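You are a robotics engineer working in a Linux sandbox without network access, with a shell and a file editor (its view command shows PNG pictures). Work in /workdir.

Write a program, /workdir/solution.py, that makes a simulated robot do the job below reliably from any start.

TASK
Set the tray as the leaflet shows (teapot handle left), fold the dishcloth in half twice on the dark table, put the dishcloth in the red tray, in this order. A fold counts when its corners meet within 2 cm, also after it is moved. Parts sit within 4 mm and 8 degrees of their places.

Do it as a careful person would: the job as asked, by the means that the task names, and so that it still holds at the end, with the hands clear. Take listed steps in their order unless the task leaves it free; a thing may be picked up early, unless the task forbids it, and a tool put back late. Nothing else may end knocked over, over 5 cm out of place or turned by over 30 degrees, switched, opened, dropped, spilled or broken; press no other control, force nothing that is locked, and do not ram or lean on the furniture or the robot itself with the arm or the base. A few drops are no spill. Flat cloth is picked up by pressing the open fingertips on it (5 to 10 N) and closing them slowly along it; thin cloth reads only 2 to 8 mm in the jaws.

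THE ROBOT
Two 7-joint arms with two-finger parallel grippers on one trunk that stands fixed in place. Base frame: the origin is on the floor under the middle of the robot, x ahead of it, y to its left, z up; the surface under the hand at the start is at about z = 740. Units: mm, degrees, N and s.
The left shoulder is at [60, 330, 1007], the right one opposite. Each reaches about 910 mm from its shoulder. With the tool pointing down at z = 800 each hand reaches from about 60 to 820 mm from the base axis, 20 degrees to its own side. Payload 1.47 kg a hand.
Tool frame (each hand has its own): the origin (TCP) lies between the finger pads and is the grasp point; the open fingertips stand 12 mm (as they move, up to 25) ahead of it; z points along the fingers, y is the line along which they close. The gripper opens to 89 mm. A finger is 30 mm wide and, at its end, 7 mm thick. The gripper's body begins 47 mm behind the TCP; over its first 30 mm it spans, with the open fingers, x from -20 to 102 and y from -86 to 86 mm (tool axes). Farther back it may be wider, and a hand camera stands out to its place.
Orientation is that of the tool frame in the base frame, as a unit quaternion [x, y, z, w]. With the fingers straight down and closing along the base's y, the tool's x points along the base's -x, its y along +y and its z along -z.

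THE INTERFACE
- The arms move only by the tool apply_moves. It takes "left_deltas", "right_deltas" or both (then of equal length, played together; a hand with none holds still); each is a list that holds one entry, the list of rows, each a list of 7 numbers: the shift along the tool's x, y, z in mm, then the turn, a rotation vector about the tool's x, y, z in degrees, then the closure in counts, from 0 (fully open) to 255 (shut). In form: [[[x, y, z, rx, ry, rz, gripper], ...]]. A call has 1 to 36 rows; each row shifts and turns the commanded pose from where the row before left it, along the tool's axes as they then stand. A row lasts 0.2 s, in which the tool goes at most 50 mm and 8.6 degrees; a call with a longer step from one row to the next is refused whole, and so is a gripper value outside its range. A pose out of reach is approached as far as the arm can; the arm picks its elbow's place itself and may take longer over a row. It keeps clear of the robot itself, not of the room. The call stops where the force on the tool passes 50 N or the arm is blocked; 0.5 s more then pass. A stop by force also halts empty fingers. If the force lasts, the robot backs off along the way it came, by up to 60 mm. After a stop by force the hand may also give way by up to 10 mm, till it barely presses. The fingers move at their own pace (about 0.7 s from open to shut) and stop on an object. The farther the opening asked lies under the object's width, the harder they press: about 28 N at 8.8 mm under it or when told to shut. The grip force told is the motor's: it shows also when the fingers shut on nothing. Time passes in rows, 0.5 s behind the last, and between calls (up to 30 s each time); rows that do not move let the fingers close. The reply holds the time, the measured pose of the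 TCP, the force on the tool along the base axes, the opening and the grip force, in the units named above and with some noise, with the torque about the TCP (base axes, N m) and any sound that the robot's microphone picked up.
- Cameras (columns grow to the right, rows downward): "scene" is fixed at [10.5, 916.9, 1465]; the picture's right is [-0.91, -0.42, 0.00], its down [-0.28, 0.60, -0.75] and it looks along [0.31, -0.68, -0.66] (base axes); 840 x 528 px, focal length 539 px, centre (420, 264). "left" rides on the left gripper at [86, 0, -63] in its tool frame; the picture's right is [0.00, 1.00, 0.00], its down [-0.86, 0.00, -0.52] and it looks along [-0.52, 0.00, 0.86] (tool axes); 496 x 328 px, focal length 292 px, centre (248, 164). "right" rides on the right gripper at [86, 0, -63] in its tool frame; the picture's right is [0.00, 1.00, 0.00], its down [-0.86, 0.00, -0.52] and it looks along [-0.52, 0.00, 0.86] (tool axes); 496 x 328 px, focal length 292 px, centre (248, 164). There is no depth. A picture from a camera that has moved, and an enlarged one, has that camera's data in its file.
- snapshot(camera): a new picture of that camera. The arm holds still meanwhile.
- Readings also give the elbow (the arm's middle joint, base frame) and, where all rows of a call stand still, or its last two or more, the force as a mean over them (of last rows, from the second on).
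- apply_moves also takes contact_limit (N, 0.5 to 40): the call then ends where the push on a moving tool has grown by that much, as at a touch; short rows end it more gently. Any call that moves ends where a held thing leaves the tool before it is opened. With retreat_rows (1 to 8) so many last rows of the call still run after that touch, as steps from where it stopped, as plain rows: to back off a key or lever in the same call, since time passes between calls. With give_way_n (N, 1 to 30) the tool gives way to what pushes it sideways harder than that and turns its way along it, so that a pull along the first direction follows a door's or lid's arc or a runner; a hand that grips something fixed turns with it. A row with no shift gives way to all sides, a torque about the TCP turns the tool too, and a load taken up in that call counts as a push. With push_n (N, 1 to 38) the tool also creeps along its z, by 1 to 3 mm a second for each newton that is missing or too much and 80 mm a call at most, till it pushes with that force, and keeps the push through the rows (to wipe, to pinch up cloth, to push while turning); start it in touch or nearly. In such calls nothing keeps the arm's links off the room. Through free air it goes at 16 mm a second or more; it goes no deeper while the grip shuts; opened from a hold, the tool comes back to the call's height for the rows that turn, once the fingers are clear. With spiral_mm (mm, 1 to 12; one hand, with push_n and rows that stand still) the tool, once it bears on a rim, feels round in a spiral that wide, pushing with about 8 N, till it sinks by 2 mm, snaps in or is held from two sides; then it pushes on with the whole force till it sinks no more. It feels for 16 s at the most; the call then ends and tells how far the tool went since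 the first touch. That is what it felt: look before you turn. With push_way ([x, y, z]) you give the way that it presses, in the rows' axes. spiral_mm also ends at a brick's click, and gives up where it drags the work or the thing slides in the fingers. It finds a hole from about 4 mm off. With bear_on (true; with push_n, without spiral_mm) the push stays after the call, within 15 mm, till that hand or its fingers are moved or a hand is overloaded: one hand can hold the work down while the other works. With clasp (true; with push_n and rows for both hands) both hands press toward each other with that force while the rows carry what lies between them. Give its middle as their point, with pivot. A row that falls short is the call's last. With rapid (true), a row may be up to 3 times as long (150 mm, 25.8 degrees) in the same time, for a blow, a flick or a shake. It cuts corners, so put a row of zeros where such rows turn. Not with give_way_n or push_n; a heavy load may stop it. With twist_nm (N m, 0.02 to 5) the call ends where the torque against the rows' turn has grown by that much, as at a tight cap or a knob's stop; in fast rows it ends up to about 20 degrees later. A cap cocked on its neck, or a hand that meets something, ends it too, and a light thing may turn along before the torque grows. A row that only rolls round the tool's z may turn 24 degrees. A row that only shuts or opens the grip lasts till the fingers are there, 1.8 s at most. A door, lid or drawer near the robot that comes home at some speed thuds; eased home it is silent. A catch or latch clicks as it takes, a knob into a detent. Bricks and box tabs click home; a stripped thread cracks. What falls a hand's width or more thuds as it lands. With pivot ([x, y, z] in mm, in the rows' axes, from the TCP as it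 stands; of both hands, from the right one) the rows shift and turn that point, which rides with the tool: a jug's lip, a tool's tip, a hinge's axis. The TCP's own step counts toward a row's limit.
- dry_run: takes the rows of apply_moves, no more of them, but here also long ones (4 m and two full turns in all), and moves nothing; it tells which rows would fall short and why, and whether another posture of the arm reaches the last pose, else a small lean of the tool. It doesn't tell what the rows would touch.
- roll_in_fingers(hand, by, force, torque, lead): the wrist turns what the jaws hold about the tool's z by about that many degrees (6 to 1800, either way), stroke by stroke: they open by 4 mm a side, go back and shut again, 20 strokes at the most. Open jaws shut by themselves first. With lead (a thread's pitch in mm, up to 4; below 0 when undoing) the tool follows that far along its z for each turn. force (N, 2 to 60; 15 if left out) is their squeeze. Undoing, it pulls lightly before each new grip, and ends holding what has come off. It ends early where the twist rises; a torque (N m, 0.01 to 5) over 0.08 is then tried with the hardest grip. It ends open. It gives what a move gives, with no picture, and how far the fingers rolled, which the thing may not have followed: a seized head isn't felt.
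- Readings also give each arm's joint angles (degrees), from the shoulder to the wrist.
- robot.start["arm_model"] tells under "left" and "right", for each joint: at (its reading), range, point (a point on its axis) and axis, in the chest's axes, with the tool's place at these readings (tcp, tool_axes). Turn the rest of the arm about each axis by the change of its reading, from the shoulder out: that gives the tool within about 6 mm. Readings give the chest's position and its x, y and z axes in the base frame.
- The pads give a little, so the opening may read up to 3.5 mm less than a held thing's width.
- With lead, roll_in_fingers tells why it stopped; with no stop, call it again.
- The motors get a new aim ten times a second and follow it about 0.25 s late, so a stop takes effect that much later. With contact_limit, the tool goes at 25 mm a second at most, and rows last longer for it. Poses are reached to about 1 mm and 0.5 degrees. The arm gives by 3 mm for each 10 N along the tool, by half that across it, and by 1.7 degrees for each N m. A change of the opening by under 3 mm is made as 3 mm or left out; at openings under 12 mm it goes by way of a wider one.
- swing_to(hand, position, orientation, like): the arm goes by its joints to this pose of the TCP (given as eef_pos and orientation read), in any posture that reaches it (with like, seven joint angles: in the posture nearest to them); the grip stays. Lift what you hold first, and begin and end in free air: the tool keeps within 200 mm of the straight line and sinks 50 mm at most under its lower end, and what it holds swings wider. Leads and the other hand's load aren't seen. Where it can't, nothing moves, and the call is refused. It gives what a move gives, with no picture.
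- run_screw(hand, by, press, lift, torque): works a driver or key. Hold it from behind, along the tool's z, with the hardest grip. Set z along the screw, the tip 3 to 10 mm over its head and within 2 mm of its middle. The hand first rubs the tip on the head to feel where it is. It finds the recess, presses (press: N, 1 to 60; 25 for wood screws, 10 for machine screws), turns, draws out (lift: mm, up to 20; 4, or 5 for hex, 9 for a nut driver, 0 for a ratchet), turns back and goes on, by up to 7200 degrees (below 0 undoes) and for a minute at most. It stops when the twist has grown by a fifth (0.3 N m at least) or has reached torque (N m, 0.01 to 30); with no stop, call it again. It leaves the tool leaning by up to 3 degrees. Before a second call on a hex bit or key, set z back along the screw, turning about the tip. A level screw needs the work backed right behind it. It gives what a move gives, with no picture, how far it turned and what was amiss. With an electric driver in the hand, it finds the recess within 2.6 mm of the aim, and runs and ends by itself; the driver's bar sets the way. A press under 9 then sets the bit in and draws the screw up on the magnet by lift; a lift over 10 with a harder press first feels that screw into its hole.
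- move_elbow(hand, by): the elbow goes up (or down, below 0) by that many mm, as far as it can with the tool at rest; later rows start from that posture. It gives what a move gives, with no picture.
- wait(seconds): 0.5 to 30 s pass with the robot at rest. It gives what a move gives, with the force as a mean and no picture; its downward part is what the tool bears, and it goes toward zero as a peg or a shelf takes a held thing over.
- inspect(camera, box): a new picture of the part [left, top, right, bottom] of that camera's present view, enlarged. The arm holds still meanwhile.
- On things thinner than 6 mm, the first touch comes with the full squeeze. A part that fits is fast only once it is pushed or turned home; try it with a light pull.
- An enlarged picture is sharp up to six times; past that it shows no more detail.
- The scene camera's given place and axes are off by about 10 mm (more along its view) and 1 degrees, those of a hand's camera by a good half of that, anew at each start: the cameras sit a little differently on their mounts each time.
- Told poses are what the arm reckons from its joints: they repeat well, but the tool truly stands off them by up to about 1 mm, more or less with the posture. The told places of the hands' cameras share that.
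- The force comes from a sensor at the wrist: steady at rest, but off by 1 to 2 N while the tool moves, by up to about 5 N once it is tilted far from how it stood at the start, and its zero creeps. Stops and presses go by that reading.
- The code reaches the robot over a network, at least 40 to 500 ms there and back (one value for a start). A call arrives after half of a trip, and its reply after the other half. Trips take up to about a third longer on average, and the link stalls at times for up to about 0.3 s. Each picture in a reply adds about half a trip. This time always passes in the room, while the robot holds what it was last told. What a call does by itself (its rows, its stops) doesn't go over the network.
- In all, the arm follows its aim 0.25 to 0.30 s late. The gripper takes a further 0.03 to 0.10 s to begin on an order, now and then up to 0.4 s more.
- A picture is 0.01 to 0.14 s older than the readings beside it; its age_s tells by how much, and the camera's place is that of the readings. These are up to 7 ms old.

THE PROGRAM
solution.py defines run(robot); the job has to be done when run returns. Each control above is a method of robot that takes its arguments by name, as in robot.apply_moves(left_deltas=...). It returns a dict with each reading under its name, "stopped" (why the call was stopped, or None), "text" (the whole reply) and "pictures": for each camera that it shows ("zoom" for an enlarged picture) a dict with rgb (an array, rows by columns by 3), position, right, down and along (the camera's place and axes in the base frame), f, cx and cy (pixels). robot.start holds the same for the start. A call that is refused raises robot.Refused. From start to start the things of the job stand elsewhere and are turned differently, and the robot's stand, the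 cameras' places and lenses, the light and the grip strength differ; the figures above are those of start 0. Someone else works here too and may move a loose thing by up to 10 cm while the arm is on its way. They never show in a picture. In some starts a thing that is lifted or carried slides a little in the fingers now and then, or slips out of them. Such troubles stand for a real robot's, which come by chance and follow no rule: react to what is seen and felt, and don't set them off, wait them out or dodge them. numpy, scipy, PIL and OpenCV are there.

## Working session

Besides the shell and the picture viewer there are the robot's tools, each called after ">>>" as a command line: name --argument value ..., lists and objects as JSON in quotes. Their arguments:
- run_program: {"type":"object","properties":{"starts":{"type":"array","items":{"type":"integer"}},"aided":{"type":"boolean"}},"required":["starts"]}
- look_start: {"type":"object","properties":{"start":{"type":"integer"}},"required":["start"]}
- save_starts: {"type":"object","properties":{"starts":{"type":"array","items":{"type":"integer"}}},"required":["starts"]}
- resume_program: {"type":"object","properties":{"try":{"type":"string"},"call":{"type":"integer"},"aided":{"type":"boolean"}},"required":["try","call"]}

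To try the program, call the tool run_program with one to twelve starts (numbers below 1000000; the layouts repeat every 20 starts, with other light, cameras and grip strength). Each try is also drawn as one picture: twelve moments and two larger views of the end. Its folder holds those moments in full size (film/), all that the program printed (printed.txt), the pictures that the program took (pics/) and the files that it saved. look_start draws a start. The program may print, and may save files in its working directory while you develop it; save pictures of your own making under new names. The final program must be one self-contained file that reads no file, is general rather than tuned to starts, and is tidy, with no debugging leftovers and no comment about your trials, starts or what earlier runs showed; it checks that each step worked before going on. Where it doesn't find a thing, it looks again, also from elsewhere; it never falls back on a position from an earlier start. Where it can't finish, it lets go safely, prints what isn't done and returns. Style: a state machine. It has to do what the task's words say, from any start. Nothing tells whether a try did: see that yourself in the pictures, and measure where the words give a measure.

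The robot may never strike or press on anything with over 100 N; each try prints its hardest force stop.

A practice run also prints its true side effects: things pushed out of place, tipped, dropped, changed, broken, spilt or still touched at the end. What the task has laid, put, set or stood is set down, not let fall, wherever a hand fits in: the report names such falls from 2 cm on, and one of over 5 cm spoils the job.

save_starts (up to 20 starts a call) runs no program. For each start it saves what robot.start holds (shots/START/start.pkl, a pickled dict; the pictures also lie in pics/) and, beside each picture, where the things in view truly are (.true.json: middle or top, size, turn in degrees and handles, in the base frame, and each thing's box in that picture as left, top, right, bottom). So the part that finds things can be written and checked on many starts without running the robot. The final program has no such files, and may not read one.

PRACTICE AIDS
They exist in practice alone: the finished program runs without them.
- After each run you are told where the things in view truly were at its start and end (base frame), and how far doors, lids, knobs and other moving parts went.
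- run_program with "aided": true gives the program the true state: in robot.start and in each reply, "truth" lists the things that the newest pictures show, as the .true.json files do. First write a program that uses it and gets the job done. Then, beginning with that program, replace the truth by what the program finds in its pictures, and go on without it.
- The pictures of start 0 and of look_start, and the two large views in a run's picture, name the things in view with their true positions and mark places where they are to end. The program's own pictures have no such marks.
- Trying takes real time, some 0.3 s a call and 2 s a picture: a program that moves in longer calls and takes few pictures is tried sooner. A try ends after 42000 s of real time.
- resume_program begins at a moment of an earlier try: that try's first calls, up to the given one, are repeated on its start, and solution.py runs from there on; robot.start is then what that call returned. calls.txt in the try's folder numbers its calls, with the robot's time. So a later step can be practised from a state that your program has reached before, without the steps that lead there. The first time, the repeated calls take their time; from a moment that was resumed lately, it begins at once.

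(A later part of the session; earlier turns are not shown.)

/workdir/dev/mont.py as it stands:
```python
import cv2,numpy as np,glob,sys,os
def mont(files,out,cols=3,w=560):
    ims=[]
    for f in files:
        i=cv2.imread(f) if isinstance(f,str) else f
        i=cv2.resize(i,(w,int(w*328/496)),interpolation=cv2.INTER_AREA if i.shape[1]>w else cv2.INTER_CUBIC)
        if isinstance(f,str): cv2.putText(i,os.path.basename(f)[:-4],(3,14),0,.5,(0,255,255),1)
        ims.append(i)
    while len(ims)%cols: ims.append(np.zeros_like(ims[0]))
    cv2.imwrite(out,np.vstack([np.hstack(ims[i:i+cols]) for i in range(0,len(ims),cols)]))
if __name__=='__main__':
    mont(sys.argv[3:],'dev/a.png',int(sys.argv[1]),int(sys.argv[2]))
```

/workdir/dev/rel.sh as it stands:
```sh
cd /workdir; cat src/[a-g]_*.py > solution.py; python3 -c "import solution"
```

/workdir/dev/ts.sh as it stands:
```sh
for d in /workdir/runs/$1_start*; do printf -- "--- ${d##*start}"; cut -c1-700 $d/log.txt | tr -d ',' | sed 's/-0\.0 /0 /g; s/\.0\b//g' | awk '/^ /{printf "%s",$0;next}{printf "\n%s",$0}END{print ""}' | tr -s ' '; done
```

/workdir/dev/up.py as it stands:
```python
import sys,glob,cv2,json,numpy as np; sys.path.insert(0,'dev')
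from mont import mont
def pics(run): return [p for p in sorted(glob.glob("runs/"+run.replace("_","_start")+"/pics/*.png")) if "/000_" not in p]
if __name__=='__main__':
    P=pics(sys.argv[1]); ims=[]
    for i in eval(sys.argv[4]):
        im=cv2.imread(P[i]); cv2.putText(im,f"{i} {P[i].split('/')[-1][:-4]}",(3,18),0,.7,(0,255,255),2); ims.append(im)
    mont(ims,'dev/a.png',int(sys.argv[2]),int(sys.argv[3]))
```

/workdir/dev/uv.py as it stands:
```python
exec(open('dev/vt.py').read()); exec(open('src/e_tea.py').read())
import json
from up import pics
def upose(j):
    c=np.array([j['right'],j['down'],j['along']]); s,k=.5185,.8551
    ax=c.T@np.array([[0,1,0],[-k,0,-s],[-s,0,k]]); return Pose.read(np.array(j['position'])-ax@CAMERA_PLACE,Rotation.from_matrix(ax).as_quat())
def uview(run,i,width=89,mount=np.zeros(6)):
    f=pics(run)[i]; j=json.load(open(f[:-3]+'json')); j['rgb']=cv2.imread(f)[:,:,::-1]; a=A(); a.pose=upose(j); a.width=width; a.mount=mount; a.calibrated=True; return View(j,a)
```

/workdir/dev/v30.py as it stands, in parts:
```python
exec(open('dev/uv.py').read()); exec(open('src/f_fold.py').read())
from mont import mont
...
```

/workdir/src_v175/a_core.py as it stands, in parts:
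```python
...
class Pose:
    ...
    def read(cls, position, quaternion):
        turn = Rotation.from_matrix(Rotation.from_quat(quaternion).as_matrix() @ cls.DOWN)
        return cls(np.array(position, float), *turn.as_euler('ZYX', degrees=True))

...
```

>>> resume_program --try "175_start242" --call 282 --aided true

```text
start 242: the program ran to its end; ended at 574 s after 20 calls; force stops 0; side effects: none; picture: runs/182_start242/film.png
truly, at the start (base frame, mm): clay teapot middle [375.0, 211.0, 772.0], turned -2.0 degrees; tea strainer middle [344.0, 62.0, 758.0], turned 84.0 degrees; teapot lid middle [353.0, -33.0, 756.0], turned 116.0 degrees; green tea caddy middle [441.0, 55.0, 775.0], turned 96.0 degrees; caddy lid middle [507.0, -53.0, 750.0], turned 87.0 degrees; tasting cup middle [590.0, 319.0, 765.0], turned 133.0 degrees; tasting cup middle [591.0, 432.0, 765.0], turned -9.0 degrees; tasting cup middle [502.0, 367.0, 765.0], turned 27.0 degrees; tasting cup middle [339.0, 375.0, 765.0], turned -117.0 degrees; dishcloth middle [491.0, -248.0, 741.0], its own corners [[317.0, -104.0, 741.0], [314.0, -377.0, 741.0], [657.0, -386.0, 741.0], [660.0, -112.0, 742.0]], 100% lying open; dark table top [630.0, -100.0, 740.0], turned -90.0 degrees; towel basket top [500.0, -500.0, 745.0], turned -90.0 degrees; red tray middle [500.0, -500.0, 755.0], turned -90.0 degrees; bamboo tea tray middle [585.0, 125.0, 748.0], turned -90.0 degrees
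truly, at the end (base frame, mm): clay teapot middle [631.0, 172.0, 780.0], turned -179.0 degrees; teapot lid middle [621.0, 145.0, 823.0], turned -174.0 degrees; caddy lid middle [626.0, 37.0, 814.0], turned 138.0 degrees; tasting cup middle [421.0, 169.0, 765.0], turned 124.0 degrees; tasting cup middle [339.0, 375.0, 765.0], turned -117.0 degrees; dishcloth middle [491.0, -248.0, 741.0], its own corners [[317.0, -104.0, 741.0], [314.0, -377.0, 741.0], [657.0, -386.0, 741.0], [660.0, -112.0, 742.0]], 100% lying open; dark table top [630.0, -100.0, 740.0], turned -90.0 degrees; towel basket top [500.0, -500.0, 745.0], turned -90.0 degrees; bamboo tea tray middle [585.0, 125.0, 748.0], turned -90.0 degrees; red tray middle [500.0, -500.0, 755.0], turned -90.0 degrees; tea tray leaflet middle [826.0, 163.0, 873.0], turned -94.0 degrees
```

```bash
cd /workdir && R=$(ls runs | tail -1 | cut -c1-3); echo $R; sh dev/ts.sh $R
```

```text
182
--- 242
TROUBLE check the cup does not sit in its place 541 pic 1 56.9 88.8 [1.1 -0.4 2 9]
TROUBLE park the cup had to be stood on a free spot 573 pic 4 64.8 88.8 [0.9 -0.5 2 9]
park 64.8 -0.1 []
check appro grip park FAIL
```

```bash
cd /workdir && sh dev/rel.sh; awk 'length>120' solution.py; python3 -m pyflakes solution.py 2>&1 | head; wc -l solution.py; cp -r src src_v183
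```

```text
python3.13: No module named pyflakes
2107 solution.py
```

>>> run_program --starts '[243,244,245,246,248,249,250,251,255,256,257,262]'

```text
start 243: the program ran to its end; ended at 564 s after 301 calls; force stops 0; side effects: none; picture: runs/183_start243/film.png
truly, at the start (base frame, mm): clay teapot middle [342.0, 243.0, 772.0], turned 0.0 degrees; tea strainer middle [280.0, 109.0, 758.0], turned 87.0 degrees; teapot lid middle [292.0, 17.0, 756.0], turned 76.0 degrees; green tea caddy middle [379.0, 102.0, 775.0], turned -90.0 degrees; caddy lid middle [397.0, 20.0, 750.0], turned 89.0 degrees; tasting cup middle [560.0, 429.0, 765.0], turned 93.0 degrees; tasting cup middle [354.0, 486.0, 765.0], turned -78.0 degrees; tasting cup middle [367.0, 405.0, 765.0], turned -51.0 degrees; tasting cup middle [637.0, 383.0, 765.0], turned -152.0 degrees; dishcloth middle [498.0, -189.0, 741.0], its own corners [[325.0, -43.0, 741.0], [320.0, -317.0, 741.0], [663.0, -329.0, 741.0], [668.0, -55.0, 742.0]], 100% lying open; dark table top [580.0, -50.0, 740.0], turned -90.0 degrees; towel basket top [450.0, -450.0, 745.0], turned -90.0 degrees; bamboo tea tray middle [535.0, 175.0, 748.0], turned -90.0 degrees; red tray middle [450.0, -450.0, 755.0], turned -90.0 degrees
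truly, at the end (base frame, mm): clay teapot middle [582.0, 221.0, 780.0], turned 178.0 degrees; teapot lid middle [570.0, 194.0, 823.0], turned 156.0 degrees; tasting cup middle [484.0, 207.0, 773.0], turned -148.0 degrees; tasting cup middle [483.0, 271.0, 773.0], turned -19.0 degrees; tasting cup middle [483.0, 144.0, 773.0], turned 159.0 degrees; tasting cup middle [483.0, 80.0, 773.0], turned 28.0 degrees; dishcloth middle [451.0, -450.0, 749.0], its own corners [[368.0, -378.0, 747.0], [371.0, -382.0, 755.0], [373.0, -392.0, 754.0], [378.0, -383.0, 746.0]], 27% lying open; towel basket top [450.0, -450.0, 745.0], turned -90.0 degrees; red tray middle [450.0, -450.0, 755.0], turned -90.0 degrees; bamboo tea tray middle [535.0, 175.0, 748.0], turned -90.0 degrees; orange offer flag middle [530.0, 750.0, 773.0], turned -90.0 degrees
Done.

start 244: the program ran to its end; ended at 653 s after 326 calls; force stops 0; side effects: none; picture: runs/183_start244/film.png
truly, at the start (base frame, mm): clay teapot middle [306.0, 282.0, 772.0], turned 1.0 degrees; tea strainer middle [260.0, 161.0, 758.0], turned 88.0 degrees; teapot lid middle [259.0, 69.0, 756.0], turned 83.0 degrees; green tea caddy middle [342.0, 138.0, 775.0], turned 87.0 degrees; caddy lid middle [339.0, 51.0, 750.0], turned 96.0 degrees; tasting cup middle [383.0, 508.0, 765.0], turned -138.0 degrees; tasting cup middle [430.0, 422.0, 765.0], turned 107.0 degrees; tasting cup middle [284.0, 417.0, 765.0], turned 106.0 degrees; tasting cup middle [510.0, 487.0, 765.0], turned 70.0 degrees; dishcloth middle [372.0, -136.0, 741.0], its own corners [[195.0, 4.0, 741.0], [198.0, -269.0, 741.0], [541.0, -270.0, 741.0], [537.0, 3.0, 742.0]], 100% lying open; dark table top [530.0, 0.0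, 740.0], turned -90.0 degrees; bamboo tea tray middle [485.0, 225.0, 748.0], turned -90.0 degrees; tea tray leaflet middle [685.0, 293.0, 873.0], turned -90.0 degrees; red tray middle [400.0, -400.0, 755.0], turned -90.0 degrees
truly, at the end (base frame, mm): clay teapot middle [531.0, 271.0, 780.0], turned 179.0 degrees; teapot lid middle [519.0, 244.0, 823.0], turned -177.0 degrees; green tea caddy middle [526.0, 137.0, 783.0], turned 53.0 degrees; caddy lid middle [526.0, 137.0, 814.0], turned 130.0 degrees; tasting cup middle [432.0, 322.0, 773.0], turned -78.0 degrees; tasting cup middle [433.0, 128.0, 773.0], turned 67.0 degrees; tasting cup middle [433.0, 192.0, 773.0], turned -19.0 degrees; tasting cup middle [432.0, 257.0, 773.0], turned 2.0 degrees; dishcloth middle [405.0, -401.0, 749.0], its own corners [[326.0, -324.0, 748.0], [333.0, -331.0, 753.0], [332.0, -337.0, 753.0], [333.0, -329.0, 746.0]], 27% lying open; dark table top [530.0, 0.0, 740.0], turned -90.0 degrees; towel basket top [400.0, -400.0, 745.0], turned -90.0 degrees; red tray middle [400.0, -400.0, 755.0], turned -90.0 degrees; bamboo tea tray middle [485.0, 225.0, 748.0], turned -90.0 degrees; tea tray leaflet middle [685.0, 293.0, 873.0], turned -90.0 degrees
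Done.

start 245: the program ran to its end; ended at 654 s after 304 calls; force stops 0; side effects: none; picture: runs/183_start245/film.png
truly, at the start (base frame, mm): clay teapot middle [386.0, 216.0, 772.0], turned -7.0 degrees; tea strainer middle [338.0, 55.0, 758.0], turned 78.0 degrees; teapot lid middle [352.0, -30.0, 756.0], turned 93.0 degrees; green tea caddy middle [577.0, -61.0, 775.0], turned 97.0 degrees; caddy lid middle [438.0, 27.0, 750.0], turned 71.0 degrees; tasting cup middle [504.0, 313.0, 765.0], turned 44.0 degrees; tasting cup middle [345.0, 348.0, 765.0], turned 137.0 degrees; tasting cup middle [607.0, 304.0, 765.0], turned -170.0 degrees; tasting cup middle [635.0, 379.0, 765.0], turned -80.0 degrees; dishcloth middle [478.0, -239.0, 741.0], its own corners [[303.0, -96.0, 741.0], [302.0, -369.0, 741.0], [645.0, -376.0, 741.0], [646.0, -103.0, 742.0]], 100% lying open; dark table top [630.0, -100.0, 740.0], turned -90.0 degrees; towel basket top [500.0, -500.0, 745.0], turned -90.0 degrees; bamboo tea tray middle [585.0, 125.0, 748.0], turned -90.0 degrees; red tray middle [500.0, -500.0, 755.0], turned -90.0 degrees
truly, at the end (base frame, mm): clay teapot middle [632.0, 172.0, 780.0], turned 179.0 degrees; teapot lid middle [619.0, 145.0, 823.0], turned 122.0 degrees; green tea caddy middle [625.0, 36.0, 783.0], turned 97.0 degrees; caddy lid middle [625.0, 36.0, 814.0], turned 71.0 degrees; tasting cup middle [532.0, 93.0, 773.0], turned -56.0 degrees; tasting cup middle [534.0, 221.0, 773.0], turned -133.0 degrees; tasting cup middle [533.0, 29.0, 773.0], turned 110.0 degrees; tasting cup middle [532.0, 157.0, 773.0], turned -130.0 degrees; dishcloth middle [501.0, -503.0, 749.0], its own corners [[417.0, -432.0,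 748.0], [417.0, -439.0, 754.0], [417.0, -452.0, 755.0], [426.0, -438.0, 746.0]], 28% lying open; dark table top [630.0, -100.0, 740.0], turned -90.0 degrees; towel basket top [500.0, -500.0, 745.0], turned -90.0 degrees; red tray middle [500.0, -500.0, 755.0], turned -90.0 degrees; orange offer flag middle [580.0, 700.0, 773.0], turned -90.0 degrees; bamboo tea tray middle [585.0, 125.0, 748.0], turned -90.0 degrees
Done.

start 246: the program ran to its end; ended at 608 s after 298 calls; force stops 0; side effects: none; picture: runs/183_start246/film.png
truly, at the start (base frame, mm): clay teapot middle [292.0, 293.0, 772.0], turned 0.0 degrees; tea strainer middle [292.0, 444.0, 758.0], turned -4.0 degrees; teapot lid middle [262.0, 75.0, 756.0], turned -103.0 degrees; green tea caddy middle [349.0, 153.0, 775.0], turned 77.0 degrees; caddy lid middle [274.0, 165.0, 750.0], turned 89.0 degrees; tasting cup middle [631.0, 499.0, 765.0], turned -167.0 degrees; tasting cup middle [471.0, 522.0, 765.0], turned 70.0 degrees; tasting cup middle [381.0, 528.0, 765.0], turned -154.0 degrees; tasting cup middle [420.0, 424.0, 765.0], turned 22.0 degrees; dishcloth middle [378.0, -126.0, 741.0], its own corners [[189.0, -3.0, 741.0], [217.0, -274.0, 741.0], [559.0, -244.0, 741.0], [530.0, 28.0, 742.0]], 100% lying open; dark table top [530.0, 0.0, 740.0], turned -90.0 degrees; bamboo tea tray middle [485.0, 225.0, 748.0], turned -90.0 degrees; tea tray leaflet middle [701.0, 210.0, 873.0], turned -87.0 degrees; red tray middle [400.0, -400.0, 755.0], turned -90.0 degrees
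truly, at the end (base frame, mm): clay teapot middle [532.0, 271.0, 780.0], turned 178.0 degrees; teapot lid middle [520.0, 244.0, 823.0], turned -13.0 degrees; green tea caddy middle [526.0, 138.0, 783.0], turned 46.0 degrees; caddy lid middle [526.0, 138.0, 814.0], turned 106.0 degrees; tasting cup middle [432.0, 321.0, 773.0], turned -177.0 degrees; tasting cup middle [433.0, 194.0, 773.0], turned -50.0 degrees; tasting cup middle [432.0, 257.0, 773.0], turned 126.0 degrees; tasting cup middle [433.0, 129.0, 773.0], turned -18.0 degrees; dishcloth middle [403.0, -403.0, 749.0], its own corners [[318.0, -333.0, 748.0], [322.0, -336.0, 755.0], [321.0, -345.0, 756.0], [327.0, -338.0, 746.0]], 28% lying open; dark table top [530.0, 0.0, 740.0], turned -90.0 degrees; towel basket top [400.0, -400.0, 745.0], turned -90.0 degrees; red tray middle [400.0, -400.0, 755.0], turned -90.0 degrees; bamboo tea tray middle [485.0, 225.0, 748.0], turned -90.0 degrees; tea tray leaflet middle [701.0, 210.0, 873.0], turned -87.0 degrees
Done.

start 248: the program ran to its end; ended at 630 s after 340 calls; force stops 0; side effects: none; picture: runs/183_start248/film.png
truly, at the start (base frame, mm): clay teapot middle [324.0, 327.0, 772.0], turned -3.0 degrees; tea strainer middle [302.0, 192.0, 758.0], turned 75.0 degrees; teapot lid middle [299.0, 106.0, 756.0], turned 96.0 degrees; green tea caddy middle [401.0, 210.0, 775.0], turned 91.0 degrees; caddy lid middle [417.0, 93.0, 750.0], turned -84.0 degrees; tasting cup middle [323.0, 465.0, 765.0], turned 72.0 degrees; tasting cup middle [492.0, 542.0, 765.0], turned -27.0 degrees; tasting cup middle [629.0, 555.0, 765.0], turned 134.0 degrees; tasting cup middle [429.0, 456.0, 765.0], turned -8.0 degrees; dishcloth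 middle [425.0, -88.0, 741.0], its own corners [[251.0, 57.0, 741.0], [248.0, -217.0, 741.0], [591.0, -227.0, 741.0], [594.0, 47.0, 742.0]], 100% lying open; dark table top [580.0, 50.0, 740.0], turned -90.0 degrees; towel basket top [450.0, -350.0, 745.0], turned -90.0 degrees; bamboo tea tray middle [535.0, 275.0, 748.0], turned -90.0 degrees; tea tray leaflet middle [762.0, 263.0, 873.0], turned -84.0 degrees; red tray middle [450.0, -350.0, 755.0], turned -90.0 degrees
truly, at the end (base frame, mm): clay teapot middle [581.0, 322.0, 780.0], turned 179.0 degrees; tea strainer middle [570.0, 294.0, 796.0], turned 105.0 degrees; teapot lid middle [570.0, 295.0, 823.0], turned 135.0 degrees; green tea caddy middle [576.0, 187.0, 783.0], turned 71.0 degrees; caddy lid middle [576.0, 187.0, 814.0], turned -115.0 degrees; tasting cup middle [483.0, 243.0, 773.0], turned -57.0 degrees; tasting cup middle [482.0, 307.0, 773.0], turned 73.0 degrees; tasting cup middle [482.0, 371.0, 773.0], turned 134.0 degrees; tasting cup middle [484.0, 179.0, 773.0], turned -48.0 degrees; dishcloth middle [449.0, -351.0, 749.0], its own corners [[362.0, -283.0, 748.0], [374.0, -283.0, 751.0], [373.0, -291.0, 752.0], [369.0, -289.0, 746.0]], 28% lying open; dark table top [580.0, 50.0, 740.0], turned -90.0 degrees; towel basket top [450.0, -350.0, 745.0], turned -90.0 degrees; red tray middle [450.0, -350.0, 755.0], turned -90.0 degrees; bamboo tea tray middle [535.0, 275.0, 748.0], turned -90.0 degrees; tea tray leaflet middle [762.0, 263.0, 873.0], turned -84.0 degrees
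Done.

start 249: the program ran to its end; ended at 639 s after 314 calls; force stops 0; side effects: none; picture: runs/183_start249/film.png
truly, at the start (base frame, mm): clay teapot middle [340.0, 283.0, 772.0], turned -3.0 degrees; tea strainer middle [321.0, 150.0, 758.0], turned 110.0 degrees; teapot lid middle [314.0, 62.0, 756.0], turned 93.0 degrees; green tea caddy middle [405.0, 152.0, 775.0], turned 87.0 degrees; caddy lid middle [400.0, 65.0, 750.0], turned 94.0 degrees; tasting cup middle [390.0, 400.0, 765.0], turned 94.0 degrees; tasting cup middle [598.0, 442.0, 765.0], turned -101.0 degrees; tasting cup middle [514.0, 423.0, 765.0], turned -13.0 degrees; tasting cup middle [469.0, 545.0, 765.0], turned -31.0 degrees; dishcloth middle [436.0, -135.0, 741.0], its own corners [[254.0, 0.0, 741.0], [266.0, -274.0, 741.0], [609.0, -264.0, 741.0], [597.0, 9.0, 742.0]], 100% lying open; dark table top [580.0, 0.0, 740.0], turned -90.0 degrees; towel basket top [450.0, -400.0, 745.0], turned -90.0 degrees; bamboo tea tray middle [535.0, 225.0, 748.0], turned -90.0 degrees; red tray middle [450.0, -400.0, 755.0], turned -90.0 degrees
truly, at the end (base frame, mm): clay teapot middle [581.0, 271.0, 780.0], turned 179.0 degrees; teapot lid middle [569.0, 244.0, 823.0], turned 173.0 degrees; green tea caddy middle [576.0, 136.0, 783.0], turned 78.0 degrees; caddy lid middle [576.0, 136.0, 814.0], turned 94.0 degrees; tasting cup middle [483.0, 129.0, 773.0], turned 55.0 degrees; tasting cup middle [483.0, 257.0, 773.0], turned 19.0 degrees; tasting cup middle [483.0, 193.0, 773.0], turned -135.0 degrees; tasting cup middle [482.0, 321.0, 773.0], turned 29.0 degrees; dishcloth middle [450.0, -403.0, 749.0], its own corners [[370.0, -333.0, 748.0],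 [371.0, -336.0, 751.0], [370.0, -347.0, 752.0], [376.0, -338.0, 746.0]], 28% lying open; dark table top [580.0, 0.0, 740.0], turned -90.0 degrees; towel basket top [450.0, -400.0, 745.0], turned -90.0 degrees; red tray middle [450.0, -400.0, 755.0], turned -90.0 degrees; bamboo tea tray middle [535.0, 225.0, 748.0], turned -90.0 degrees
Done.

start 250: the program ran to its end; ended at 644 s after 310 calls; force stops 0; side effects: none; picture: runs/183_start250/film.png
truly, at the start (base frame, mm): clay teapot middle [274.0, 381.0, 772.0], turned -10.0 degrees; tea strainer middle [231.0, 251.0, 758.0], turned 99.0 degrees; teapot lid middle [244.0, 170.0, 756.0], turned 87.0 degrees; green tea caddy middle [549.0, 506.0, 775.0], turned -78.0 degrees; caddy lid middle [341.0, 224.0, 750.0], turned 95.0 degrees; tasting cup middle [314.0, 514.0, 765.0], turned -79.0 degrees; tasting cup middle [650.0, 605.0, 765.0], turned -61.0 degrees; tasting cup middle [459.0, 543.0, 765.0], turned 46.0 degrees; tasting cup middle [344.0, 623.0, 765.0], turned 60.0 degrees; dishcloth middle [428.0, -33.0, 741.0], its own corners [[243.0, 98.0, 741.0], [261.0, -175.0, 741.0], [604.0, -158.0, 741.0], [586.0, 115.0, 742.0]], 100% lying open; dark table top [530.0, 100.0, 740.0], turned -90.0 degrees; bamboo tea tray middle [485.0, 325.0, 748.0], turned -90.0 degrees; tea tray leaflet middle [721.0, 326.0, 873.0], turned -96.0 degrees; red tray middle [400.0, -300.0, 755.0], turned -90.0 degrees
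truly, at the end (base frame, mm): clay teapot middle [532.0, 373.0, 780.0], turned -179.0 degrees; tea strainer middle [520.0, 345.0, 796.0], turned 132.0 degrees; teapot lid middle [521.0, 345.0, 823.0], turned 128.0 degrees; green tea caddy middle [526.0, 237.0, 783.0], turned -88.0 degrees; caddy lid middle [526.0, 237.0, 814.0], turned 105.0 degrees; tasting cup middle [434.0, 229.0, 773.0], turned -144.0 degrees; tasting cup middle [432.0, 421.0, 773.0], turned -82.0 degrees; tasting cup middle [433.0, 293.0, 773.0], turned -85.0 degrees; tasting cup middle [432.0, 357.0, 773.0], turned -44.0 degrees; dishcloth middle [403.0, -302.0, 749.0], its own corners [[323.0, -227.0, 748.0], [325.0, -232.0, 756.0], [329.0, -239.0, 755.0], [330.0, -234.0, 746.0]], 27% lying open; dark table top [530.0, 100.0, 740.0], turned -90.0 degrees; towel basket top [400.0, -300.0, 745.0], turned -90.0 degrees; bamboo tea tray middle [485.0, 325.0, 748.0], turned -90.0 degrees; red tray middle [400.0, -300.0, 755.0], turned -90.0 degrees; tea tray leaflet middle [721.0, 326.0, 873.0], turned -96.0 degrees
Done.

start 251: the program ran to its end; ended at 565 s after 309 calls; force stops 0; side effects: none; picture: runs/183_start251/film.png
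truly, at the start (base frame, mm): clay teapot middle [415.0, 356.0, 772.0], turned -3.0 degrees; tea strainer middle [331.0, 190.0, 758.0], turned 95.0 degrees; teapot lid middle [345.0, 109.0, 756.0], turned 84.0 degrees; green tea caddy middle [442.0, 223.0, 775.0], turned 100.0 degrees; caddy lid middle [576.0, 94.0, 750.0], turned 160.0 degrees; tasting cup middle [613.0, 477.0, 765.0], turned -10.0 degrees; tasting cup middle [518.0, 539.0, 765.0], turned 153.0 degrees; tasting cup middle [681.0, 586.0, 765.0], turned -40.0 degrees; tasting cup middle [411.0, 516.0, 765.0], turned 85.0 degrees; dishcloth middle [469.0, -89.0, 741.0], its own corners [[295.0, 56.0, 741.0], [292.0, -217.0, 741.0], [635.0, -228.0, 741.0], [638.0, 46.0, 742.0]], 100% lying open; dark table top [630.0, 50.0, 740.0], turned -90.0 degrees; towel basket top [500.0, -350.0, 745.0], turned -90.0 degrees; bamboo tea tray middle [585.0, 275.0, 748.0], turned -90.0 degrees; red tray middle [500.0, -350.0, 755.0], turned -90.0 degrees
truly, at the end (base frame, mm): clay teapot middle [632.0, 321.0, 780.0], turned 179.0 degrees; tea strainer middle [618.0, 294.0, 796.0], turned 136.0 degrees; teapot lid middle [618.0, 295.0, 823.0], turned 124.0 degrees; green tea caddy middle [626.0, 188.0, 783.0], turned 79.0 degrees; caddy lid middle [626.0, 188.0, 814.0], turned -131.0 degrees; tasting cup middle [533.0, 180.0, 773.0], turned -50.0 degrees; tasting cup middle [534.0, 244.0, 773.0], turned 23.0 degrees; tasting cup middle [533.0, 370.0, 773.0], turned 30.0 degrees; tasting cup middle [533.0, 307.0, 773.0], turned -176.0 degrees; dishcloth middle [500.0, -352.0, 749.0], its own corners [[410.0, -287.0, 747.0], [424.0, -282.0, 752.0], [423.0, -296.0, 752.0], [420.0, -291.0, 746.0]], 29%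 lying open; towel basket top [500.0, -350.0, 745.0], turned -90.0 degrees; red tray middle [500.0, -350.0, 755.0], turned -90.0 degrees; bamboo tea tray middle [585.0, 275.0, 748.0], turned -90.0 degrees
Done.

start 255: the program ran to its end; ended at 702 s after 321 calls; force stops 0; side effects: none; picture: runs/183_start255/film.png
truly, at the start (base frame, mm): clay teapot middle [361.0, 380.0, 772.0], turned 1.0 degrees; tea strainer middle [326.0, 255.0, 758.0], turned 90.0 degrees; teapot lid middle [287.0, 166.0, 756.0], turned 92.0 degrees; green tea caddy middle [311.0, 520.0, 775.0], turned 139.0 degrees; caddy lid middle [401.0, 169.0, 750.0], turned 104.0 degrees; tasting cup middle [461.0, 614.0, 765.0], turned -47.0 degrees; tasting cup middle [621.0, 515.0, 765.0], turned 72.0 degrees; tasting cup middle [395.0, 517.0, 765.0], turned 165.0 degrees; tasting cup middle [562.0, 624.0, 765.0], turned 100.0 degrees; dishcloth middle [487.0, -35.0, 741.0], its own corners [[323.0, 120.0, 741.0], [302.0, -152.0, 741.0], [644.0, -184.0, 741.0], [664.0, 89.0, 742.0]], 100% lying open; dark table top [580.0, 100.0, 740.0], turned -90.0 degrees; towel basket top [450.0, -300.0, 745.0], turned -90.0 degrees; bamboo tea tray middle [535.0, 325.0, 748.0], turned -90.0 degrees; tea tray leaflet middle [782.0, 252.0, 873.0], turned -87.0 degrees; red tray middle [450.0, -300.0, 755.0], turned -90.0 degrees
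truly, at the end (base frame, mm): clay teapot middle [580.0, 372.0, 780.0], turned -179.0 degrees; tea strainer middle [569.0, 344.0, 796.0], turned 108.0 degrees; teapot lid middle [570.0, 344.0, 823.0], turned 133.0 degrees; green tea caddy middle [575.0, 237.0, 783.0], turned 67.0 degrees; caddy lid middle [575.0, 237.0, 814.0], turned 104.0 degrees; tasting cup middle [483.0, 293.0, 773.0], turned 173.0 degrees; tasting cup middle [483.0, 357.0, 773.0], turned 113.0 degrees; tasting cup middle [482.0, 229.0, 773.0], turned 125.0 degrees; tasting cup middle [483.0, 421.0, 773.0], turned 161.0 degrees; dishcloth middle [454.0, -300.0, 749.0], its own corners [[377.0, -225.0, 748.0], [378.0, -229.0, 755.0], [377.0, -239.0, 755.0], [383.0, -231.0, 746.0]], 27% lying open; dark table top [580.0, 100.0, 740.0], turned -90.0 degrees; towel basket top [450.0, -300.0, 745.0], turned -90.0 degrees; bamboo tea tray middle [535.0, 325.0, 748.0], turned -90.0 degrees; red tray middle [450.0, -300.0, 755.0], turned -90.0 degrees; tea tray leaflet middle [782.0, 252.0, 873.0], turned -87.0 degrees
grip: the cup does not stand where it was sought
Done.

start 256: the program ran to its end; ended at 567 s after 310 calls; force stops 0; side effects: none; picture: runs/183_start256/film.png
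truly, at the start (base frame, mm): clay teapot middle [411.0, 280.0, 772.0], turned -1.0 degrees; tea strainer middle [344.0, 159.0, 758.0], turned 100.0 degrees; teapot lid middle [352.0, 78.0, 756.0], turned 87.0 degrees; green tea caddy middle [447.0, 143.0, 775.0], turned 93.0 degrees; caddy lid middle [433.0, 55.0, 750.0], turned 81.0 degrees; tasting cup middle [353.0, 433.0, 765.0], turned 66.0 degrees; tasting cup middle [582.0, 520.0, 765.0], turned -10.0 degrees; tasting cup middle [582.0, 414.0, 765.0], turned -98.0 degrees; tasting cup middle [445.0, 468.0, 765.0], turned -119.0 degrees; dishcloth middle [528.0, -133.0, 741.0], its own corners [[346.0, 1.0, 741.0], [359.0, -272.0, 741.0], [702.0, -261.0, 741.0], [689.0, 12.0, 742.0]], 100% lying open; dark table top [630.0, 0.0, 740.0], turned -90.0 degrees; towel basket top [500.0, -400.0, 745.0], turned -90.0 degrees; bamboo tea tray middle [585.0, 225.0, 748.0], turned -90.0 degrees; red tray middle [500.0, -400.0, 755.0], turned -90.0 degrees
truly, at the end (base frame, mm): clay teapot middle [631.0, 271.0, 780.0], turned 179.0 degrees; teapot lid middle [618.0, 244.0, 823.0], turned -173.0 degrees; green tea caddy middle [626.0, 137.0, 783.0], turned 83.0 degrees; caddy lid middle [626.0, 136.0, 814.0], turned 101.0 degrees; tasting cup middle [532.0, 257.0, 773.0], turned 176.0 degrees; tasting cup middle [533.0, 322.0, 773.0], turned 61.0 degrees; tasting cup middle [533.0, 129.0, 773.0], turned -127.0 degrees; tasting cup middle [532.0, 192.0, 773.0], turned 122.0 degrees; dishcloth middle [500.0, -404.0, 749.0], its own corners [[414.0, -333.0, 748.0], [422.0, -335.0, 755.0], [425.0, -342.0, 757.0], [423.0, -340.0, 746.0]], 28% lying open; dark table top [630.0, 0.0, 740.0], turned -90.0 degrees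; towel basket top [500.0, -400.0, 745.0], turned -90.0 degrees; red tray middle [500.0, -400.0, 755.0], turned -90.0 degrees; bamboo tea tray middle [585.0, 225.0, 748.0], turned -90.0 degrees
Done.

start 257: the program ran to its end; ended at 694 s after 354 calls; force stops 0; side effects: none; picture: runs/183_start257/film.png
truly, at the start (base frame, mm): clay teapot middle [321.0, 373.0, 772.0], turned 178.0 degrees; tea strainer middle [252.0, 240.0, 758.0], turned 30.0 degrees; teapot lid middle [259.0, 61.0, 756.0], turned 88.0 degrees; green tea caddy middle [300.0, 145.0, 775.0], turned 61.0 degrees; caddy lid middle [342.0, 68.0, 750.0], turned 90.0 degrees; tasting cup middle [366.0, 505.0, 765.0], turned -35.0 degrees; tasting cup middle [478.0, 514.0, 765.0], turned -155.0 degrees; tasting cup middle [460.0, 422.0, 765.0], turned -156.0 degrees; tasting cup middle [706.0, 375.0, 765.0], turned 77.0 degrees; dishcloth middle [437.0, -130.0, 741.0], its own corners [[260.0, 12.0, 741.0], [261.0, -261.0, 741.0], [605.0, -265.0, 741.0], [603.0, 9.0, 742.0]], 100% lying open; dark table top [530.0, 0.0, 740.0], turned -90.0 degrees; bamboo tea tray middle [485.0, 225.0, 748.0], turned -90.0 degrees; tea tray leaflet middle [718.0, 90.0, 873.0], turned -96.0 degrees
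truly, at the end (base frame, mm): tasting cup middle [433.0, 193.0, 773.0], turned -165.0 degrees; tasting cup middle [433.0, 129.0, 773.0], turned 165.0 degrees; tasting cup middle [433.0, 321.0, 773.0], turned 57.0 degrees; dishcloth middle [397.0, -404.0, 750.0], its own corners [[317.0, -339.0, 748.0], [319.0, -339.0, 755.0], [319.0, -348.0, 753.0], [324.0, -342.0, 746.0]], 27% lying open; dark table top [530.0, 0.0, 740.0], turned -90.0 degrees; towel basket top [400.0, -400.0, 745.0], turned -90.0 degrees; red tray middle [400.0, -400.0, 755.0], turned -90.0 degrees; bamboo tea tray middle [485.0, 225.0, 748.0], turned -90.0 degrees
take_stack: the fingers did not get all plies of the folded dishcloth
take_stack: the fingers did not get all plies of the folded dishcloth
take_stack: the fingers did not get all plies of the folded dishcloth
Done.

start 262: the program ran to its end; ended at 680 s after 312 calls; force stops 0; side effects: none; picture: runs/183_start262/film.png
truly, at the start (base frame, mm): clay teapot middle [375.0, 211.0, 772.0], turned -2.0 degrees; tea strainer middle [344.0, 62.0, 758.0], turned 84.0 degrees; teapot lid middle [353.0, -33.0, 756.0], turned 116.0 degrees; green tea caddy middle [441.0, 55.0, 775.0], turned 96.0 degrees; caddy lid middle [507.0, -53.0, 750.0], turned 87.0 degrees; tasting cup middle [590.0, 319.0, 765.0], turned 133.0 degrees; tasting cup middle [591.0, 432.0, 765.0], turned -9.0 degrees; tasting cup middle [502.0, 367.0, 765.0], turned 27.0 degrees; tasting cup middle [339.0, 375.0, 765.0], turned -117.0 degrees; dishcloth middle [491.0, -248.0, 741.0], its own corners [[317.0, -104.0, 741.0], [314.0, -377.0, 741.0], [657.0, -386.0, 741.0], [660.0, -112.0, 742.0]], 100% lying open; dark table top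 [630.0, -100.0, 740.0], turned -90.0 degrees; towel basket top [500.0, -500.0, 745.0], turned -90.0 degrees; bamboo tea tray middle [585.0, 125.0, 748.0], turned -90.0 degrees; tea tray leaflet middle [826.0, 163.0, 873.0], turned -94.0 degrees; red tray middle [500.0, -500.0, 755.0], turned -90.0 degrees
truly, at the end (base frame, mm): clay teapot middle [632.0, 171.0, 780.0], turned 179.0 degrees; teapot lid middle [620.0, 145.0, 823.0], turned -174.0 degrees; green tea caddy middle [626.0, 37.0, 783.0], turned 77.0 degrees; caddy lid middle [626.0, 37.0, 814.0], turned 138.0 degrees; tasting cup middle [533.0, 220.0, 773.0], turned -37.0 degrees; dishcloth middle [500.0, -505.0, 751.0], its own corners [[417.0, -436.0, 748.0], [430.0, -448.0, 749.0], [429.0, -440.0, 752.0], [426.0, -439.0, 746.0]], 26% lying open; towel basket top [500.0, -500.0, 745.0], turned -90.0 degrees; red tray middle [500.0, -500.0, 755.0], turned -90.0 degrees; orange offer flag middle [580.0, 700.0, 773.0], turned -90.0 degrees; bamboo tea tray middle [585.0, 125.0, 748.0], turned -90.0 degrees
take_stack: the fingers did not get all plies of the folded dishcloth
Done.
```

```bash
cd /workdir && cat > dev/fin.py <<'E'
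exec(open('dev/uv.py').read())
from mont import mont
ims=[]
for r in sys.argv[1:]:
    P=pics(r); f=next(i for i,p in enumerate(P) if 'right' in p)
    for i,box in ((f-3,(20,20,330,230)),(len(P)-1,(100,0,410,250))):
        im=cv2.imread(P[i])[box[1]:box[3],box[0]:box[2]]; im=cv2.resize(im,(450,330)); cv2.putText(im,r,(3,18),0,.7,(0,255,255),2); ims.append(im)
mont(ims,'dev/a.png',4,450)
E
python3 dev/fin.py 183_243 183_245 183_257 183_262
```

```text
(no output)
```

View /workdir/dev/a.png

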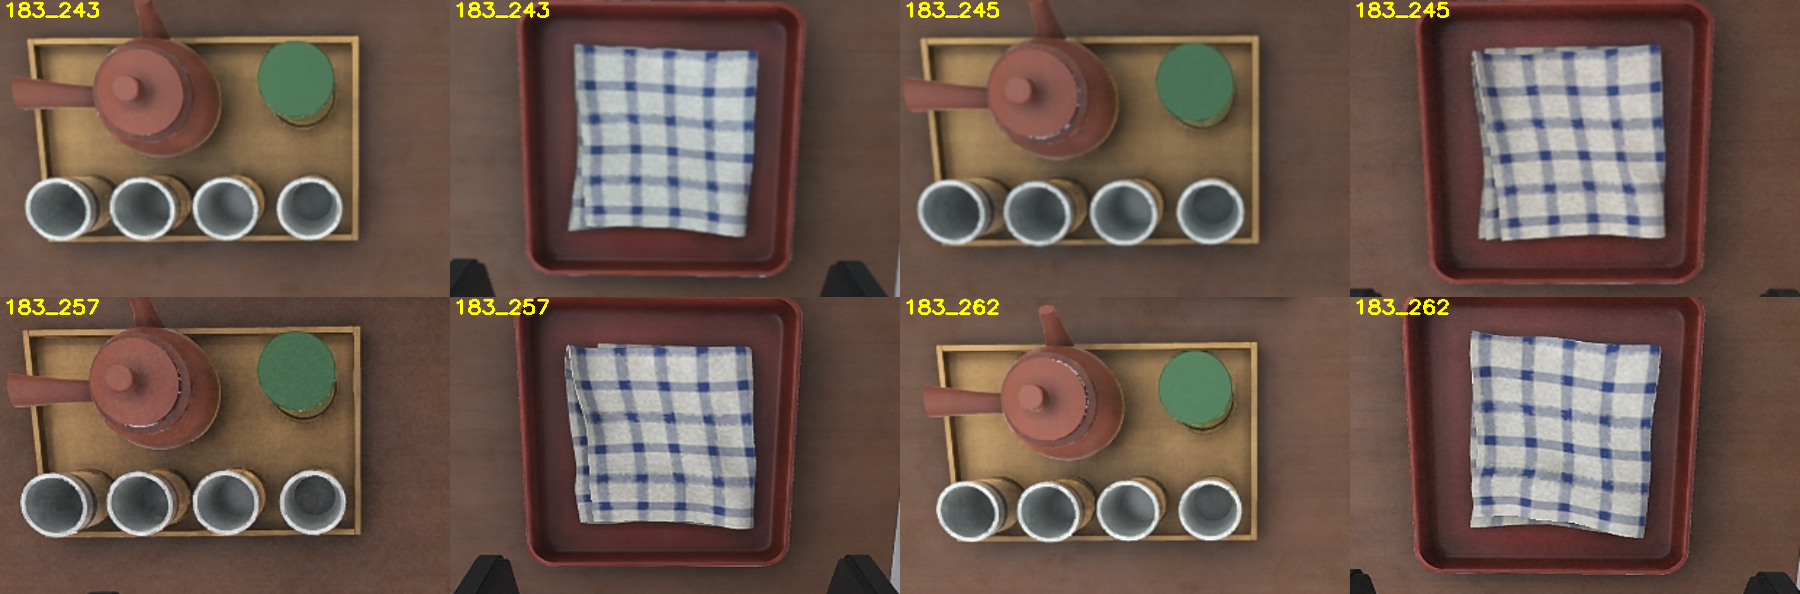

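```bash
cd /workdir && python3 - <<'E'
import ast,re,collections
s=open('solution.py').read(); t=ast.parse(s)
words=collections.Counter(re.findall(r'[A-Za-z_]\w*',re.sub(r'""".*?"""|#[^\n]*','',s,flags=re.S)))
names=set()
for n in ast.walk(t):
    if isinstance(n,(ast.FunctionDef,ast.ClassDef)): names.add(n.name)
    elif isinstance(n,ast.Name) and isinstance(n.ctx,ast.Store): names.add(n.id)
    elif isinstance(n,ast.Attribute) and isinstance(n.ctx,ast.Store): names.add(n.attr)
    elif isinstance(n,ast.alias): names.add(n.asname or n.name)
print('unused:',[n for n in names if words[n]<2])
E
grep -nEi "open\(|truth|debug|trial|\bstart [0-9]|TODO|imwrite|pickle|print\(" solution.py; sed -n 1,32p solution.py; md5sum solution.py runs/183_start243/solution.py
```

```text
unused: []
1324:        self.todo = list(LEAFLET)
1333:        return self.todo[0]
1388:        table, wanted, sightings = self.table, [place.kind for place in self.todo], []
1504:        if not self.todo:
1629:        self.todo.pop(0)
1652:                part.placed, self.todo = False, [place]
1658:        return [f'the {place.kind.name} is not set' for place in self.todo]
2097:            print(f'{state.__name__}: {trouble}')
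2107:    print('Not done: ' + '; '.join(undone) + '.' if undone else 'Done.')
"""Sets the tea tray, folds the dishcloth twice and lays it in the red tray.

Lengths are in mm and angles in degrees, in the robot's base frame.
"""
from collections import Counter
from contextlib import suppress
from dataclasses import dataclass, replace
from itertools import combinations_with_replacement
from typing import NamedTuple

import cv2
import numpy as np
from scipy.ndimage import gaussian_filter1d, maximum_filter1d
from scipy.optimize import least_squares
from scipy.sparse.csgraph import connected_components
from scipy.spatial.distance import cdist
from scipy.spatial.transform import Rotation

TABLE = 740.0
X, Y, Z = np.eye(3)


class Trouble(Exception):
    """A step did not go as it should. The remedy, if there is one at hand, is the state to go on with."""

    def __init__(self, what, remedy=None):
        super().__init__(what)
        self.remedy = remedy


# ---------------------------------------------------------------- geometry

e050231107ea054156e48fadaf502fa2  solution.py
e050231107ea054156e48fadaf502fa2  runs/183_start243/solution.py
```

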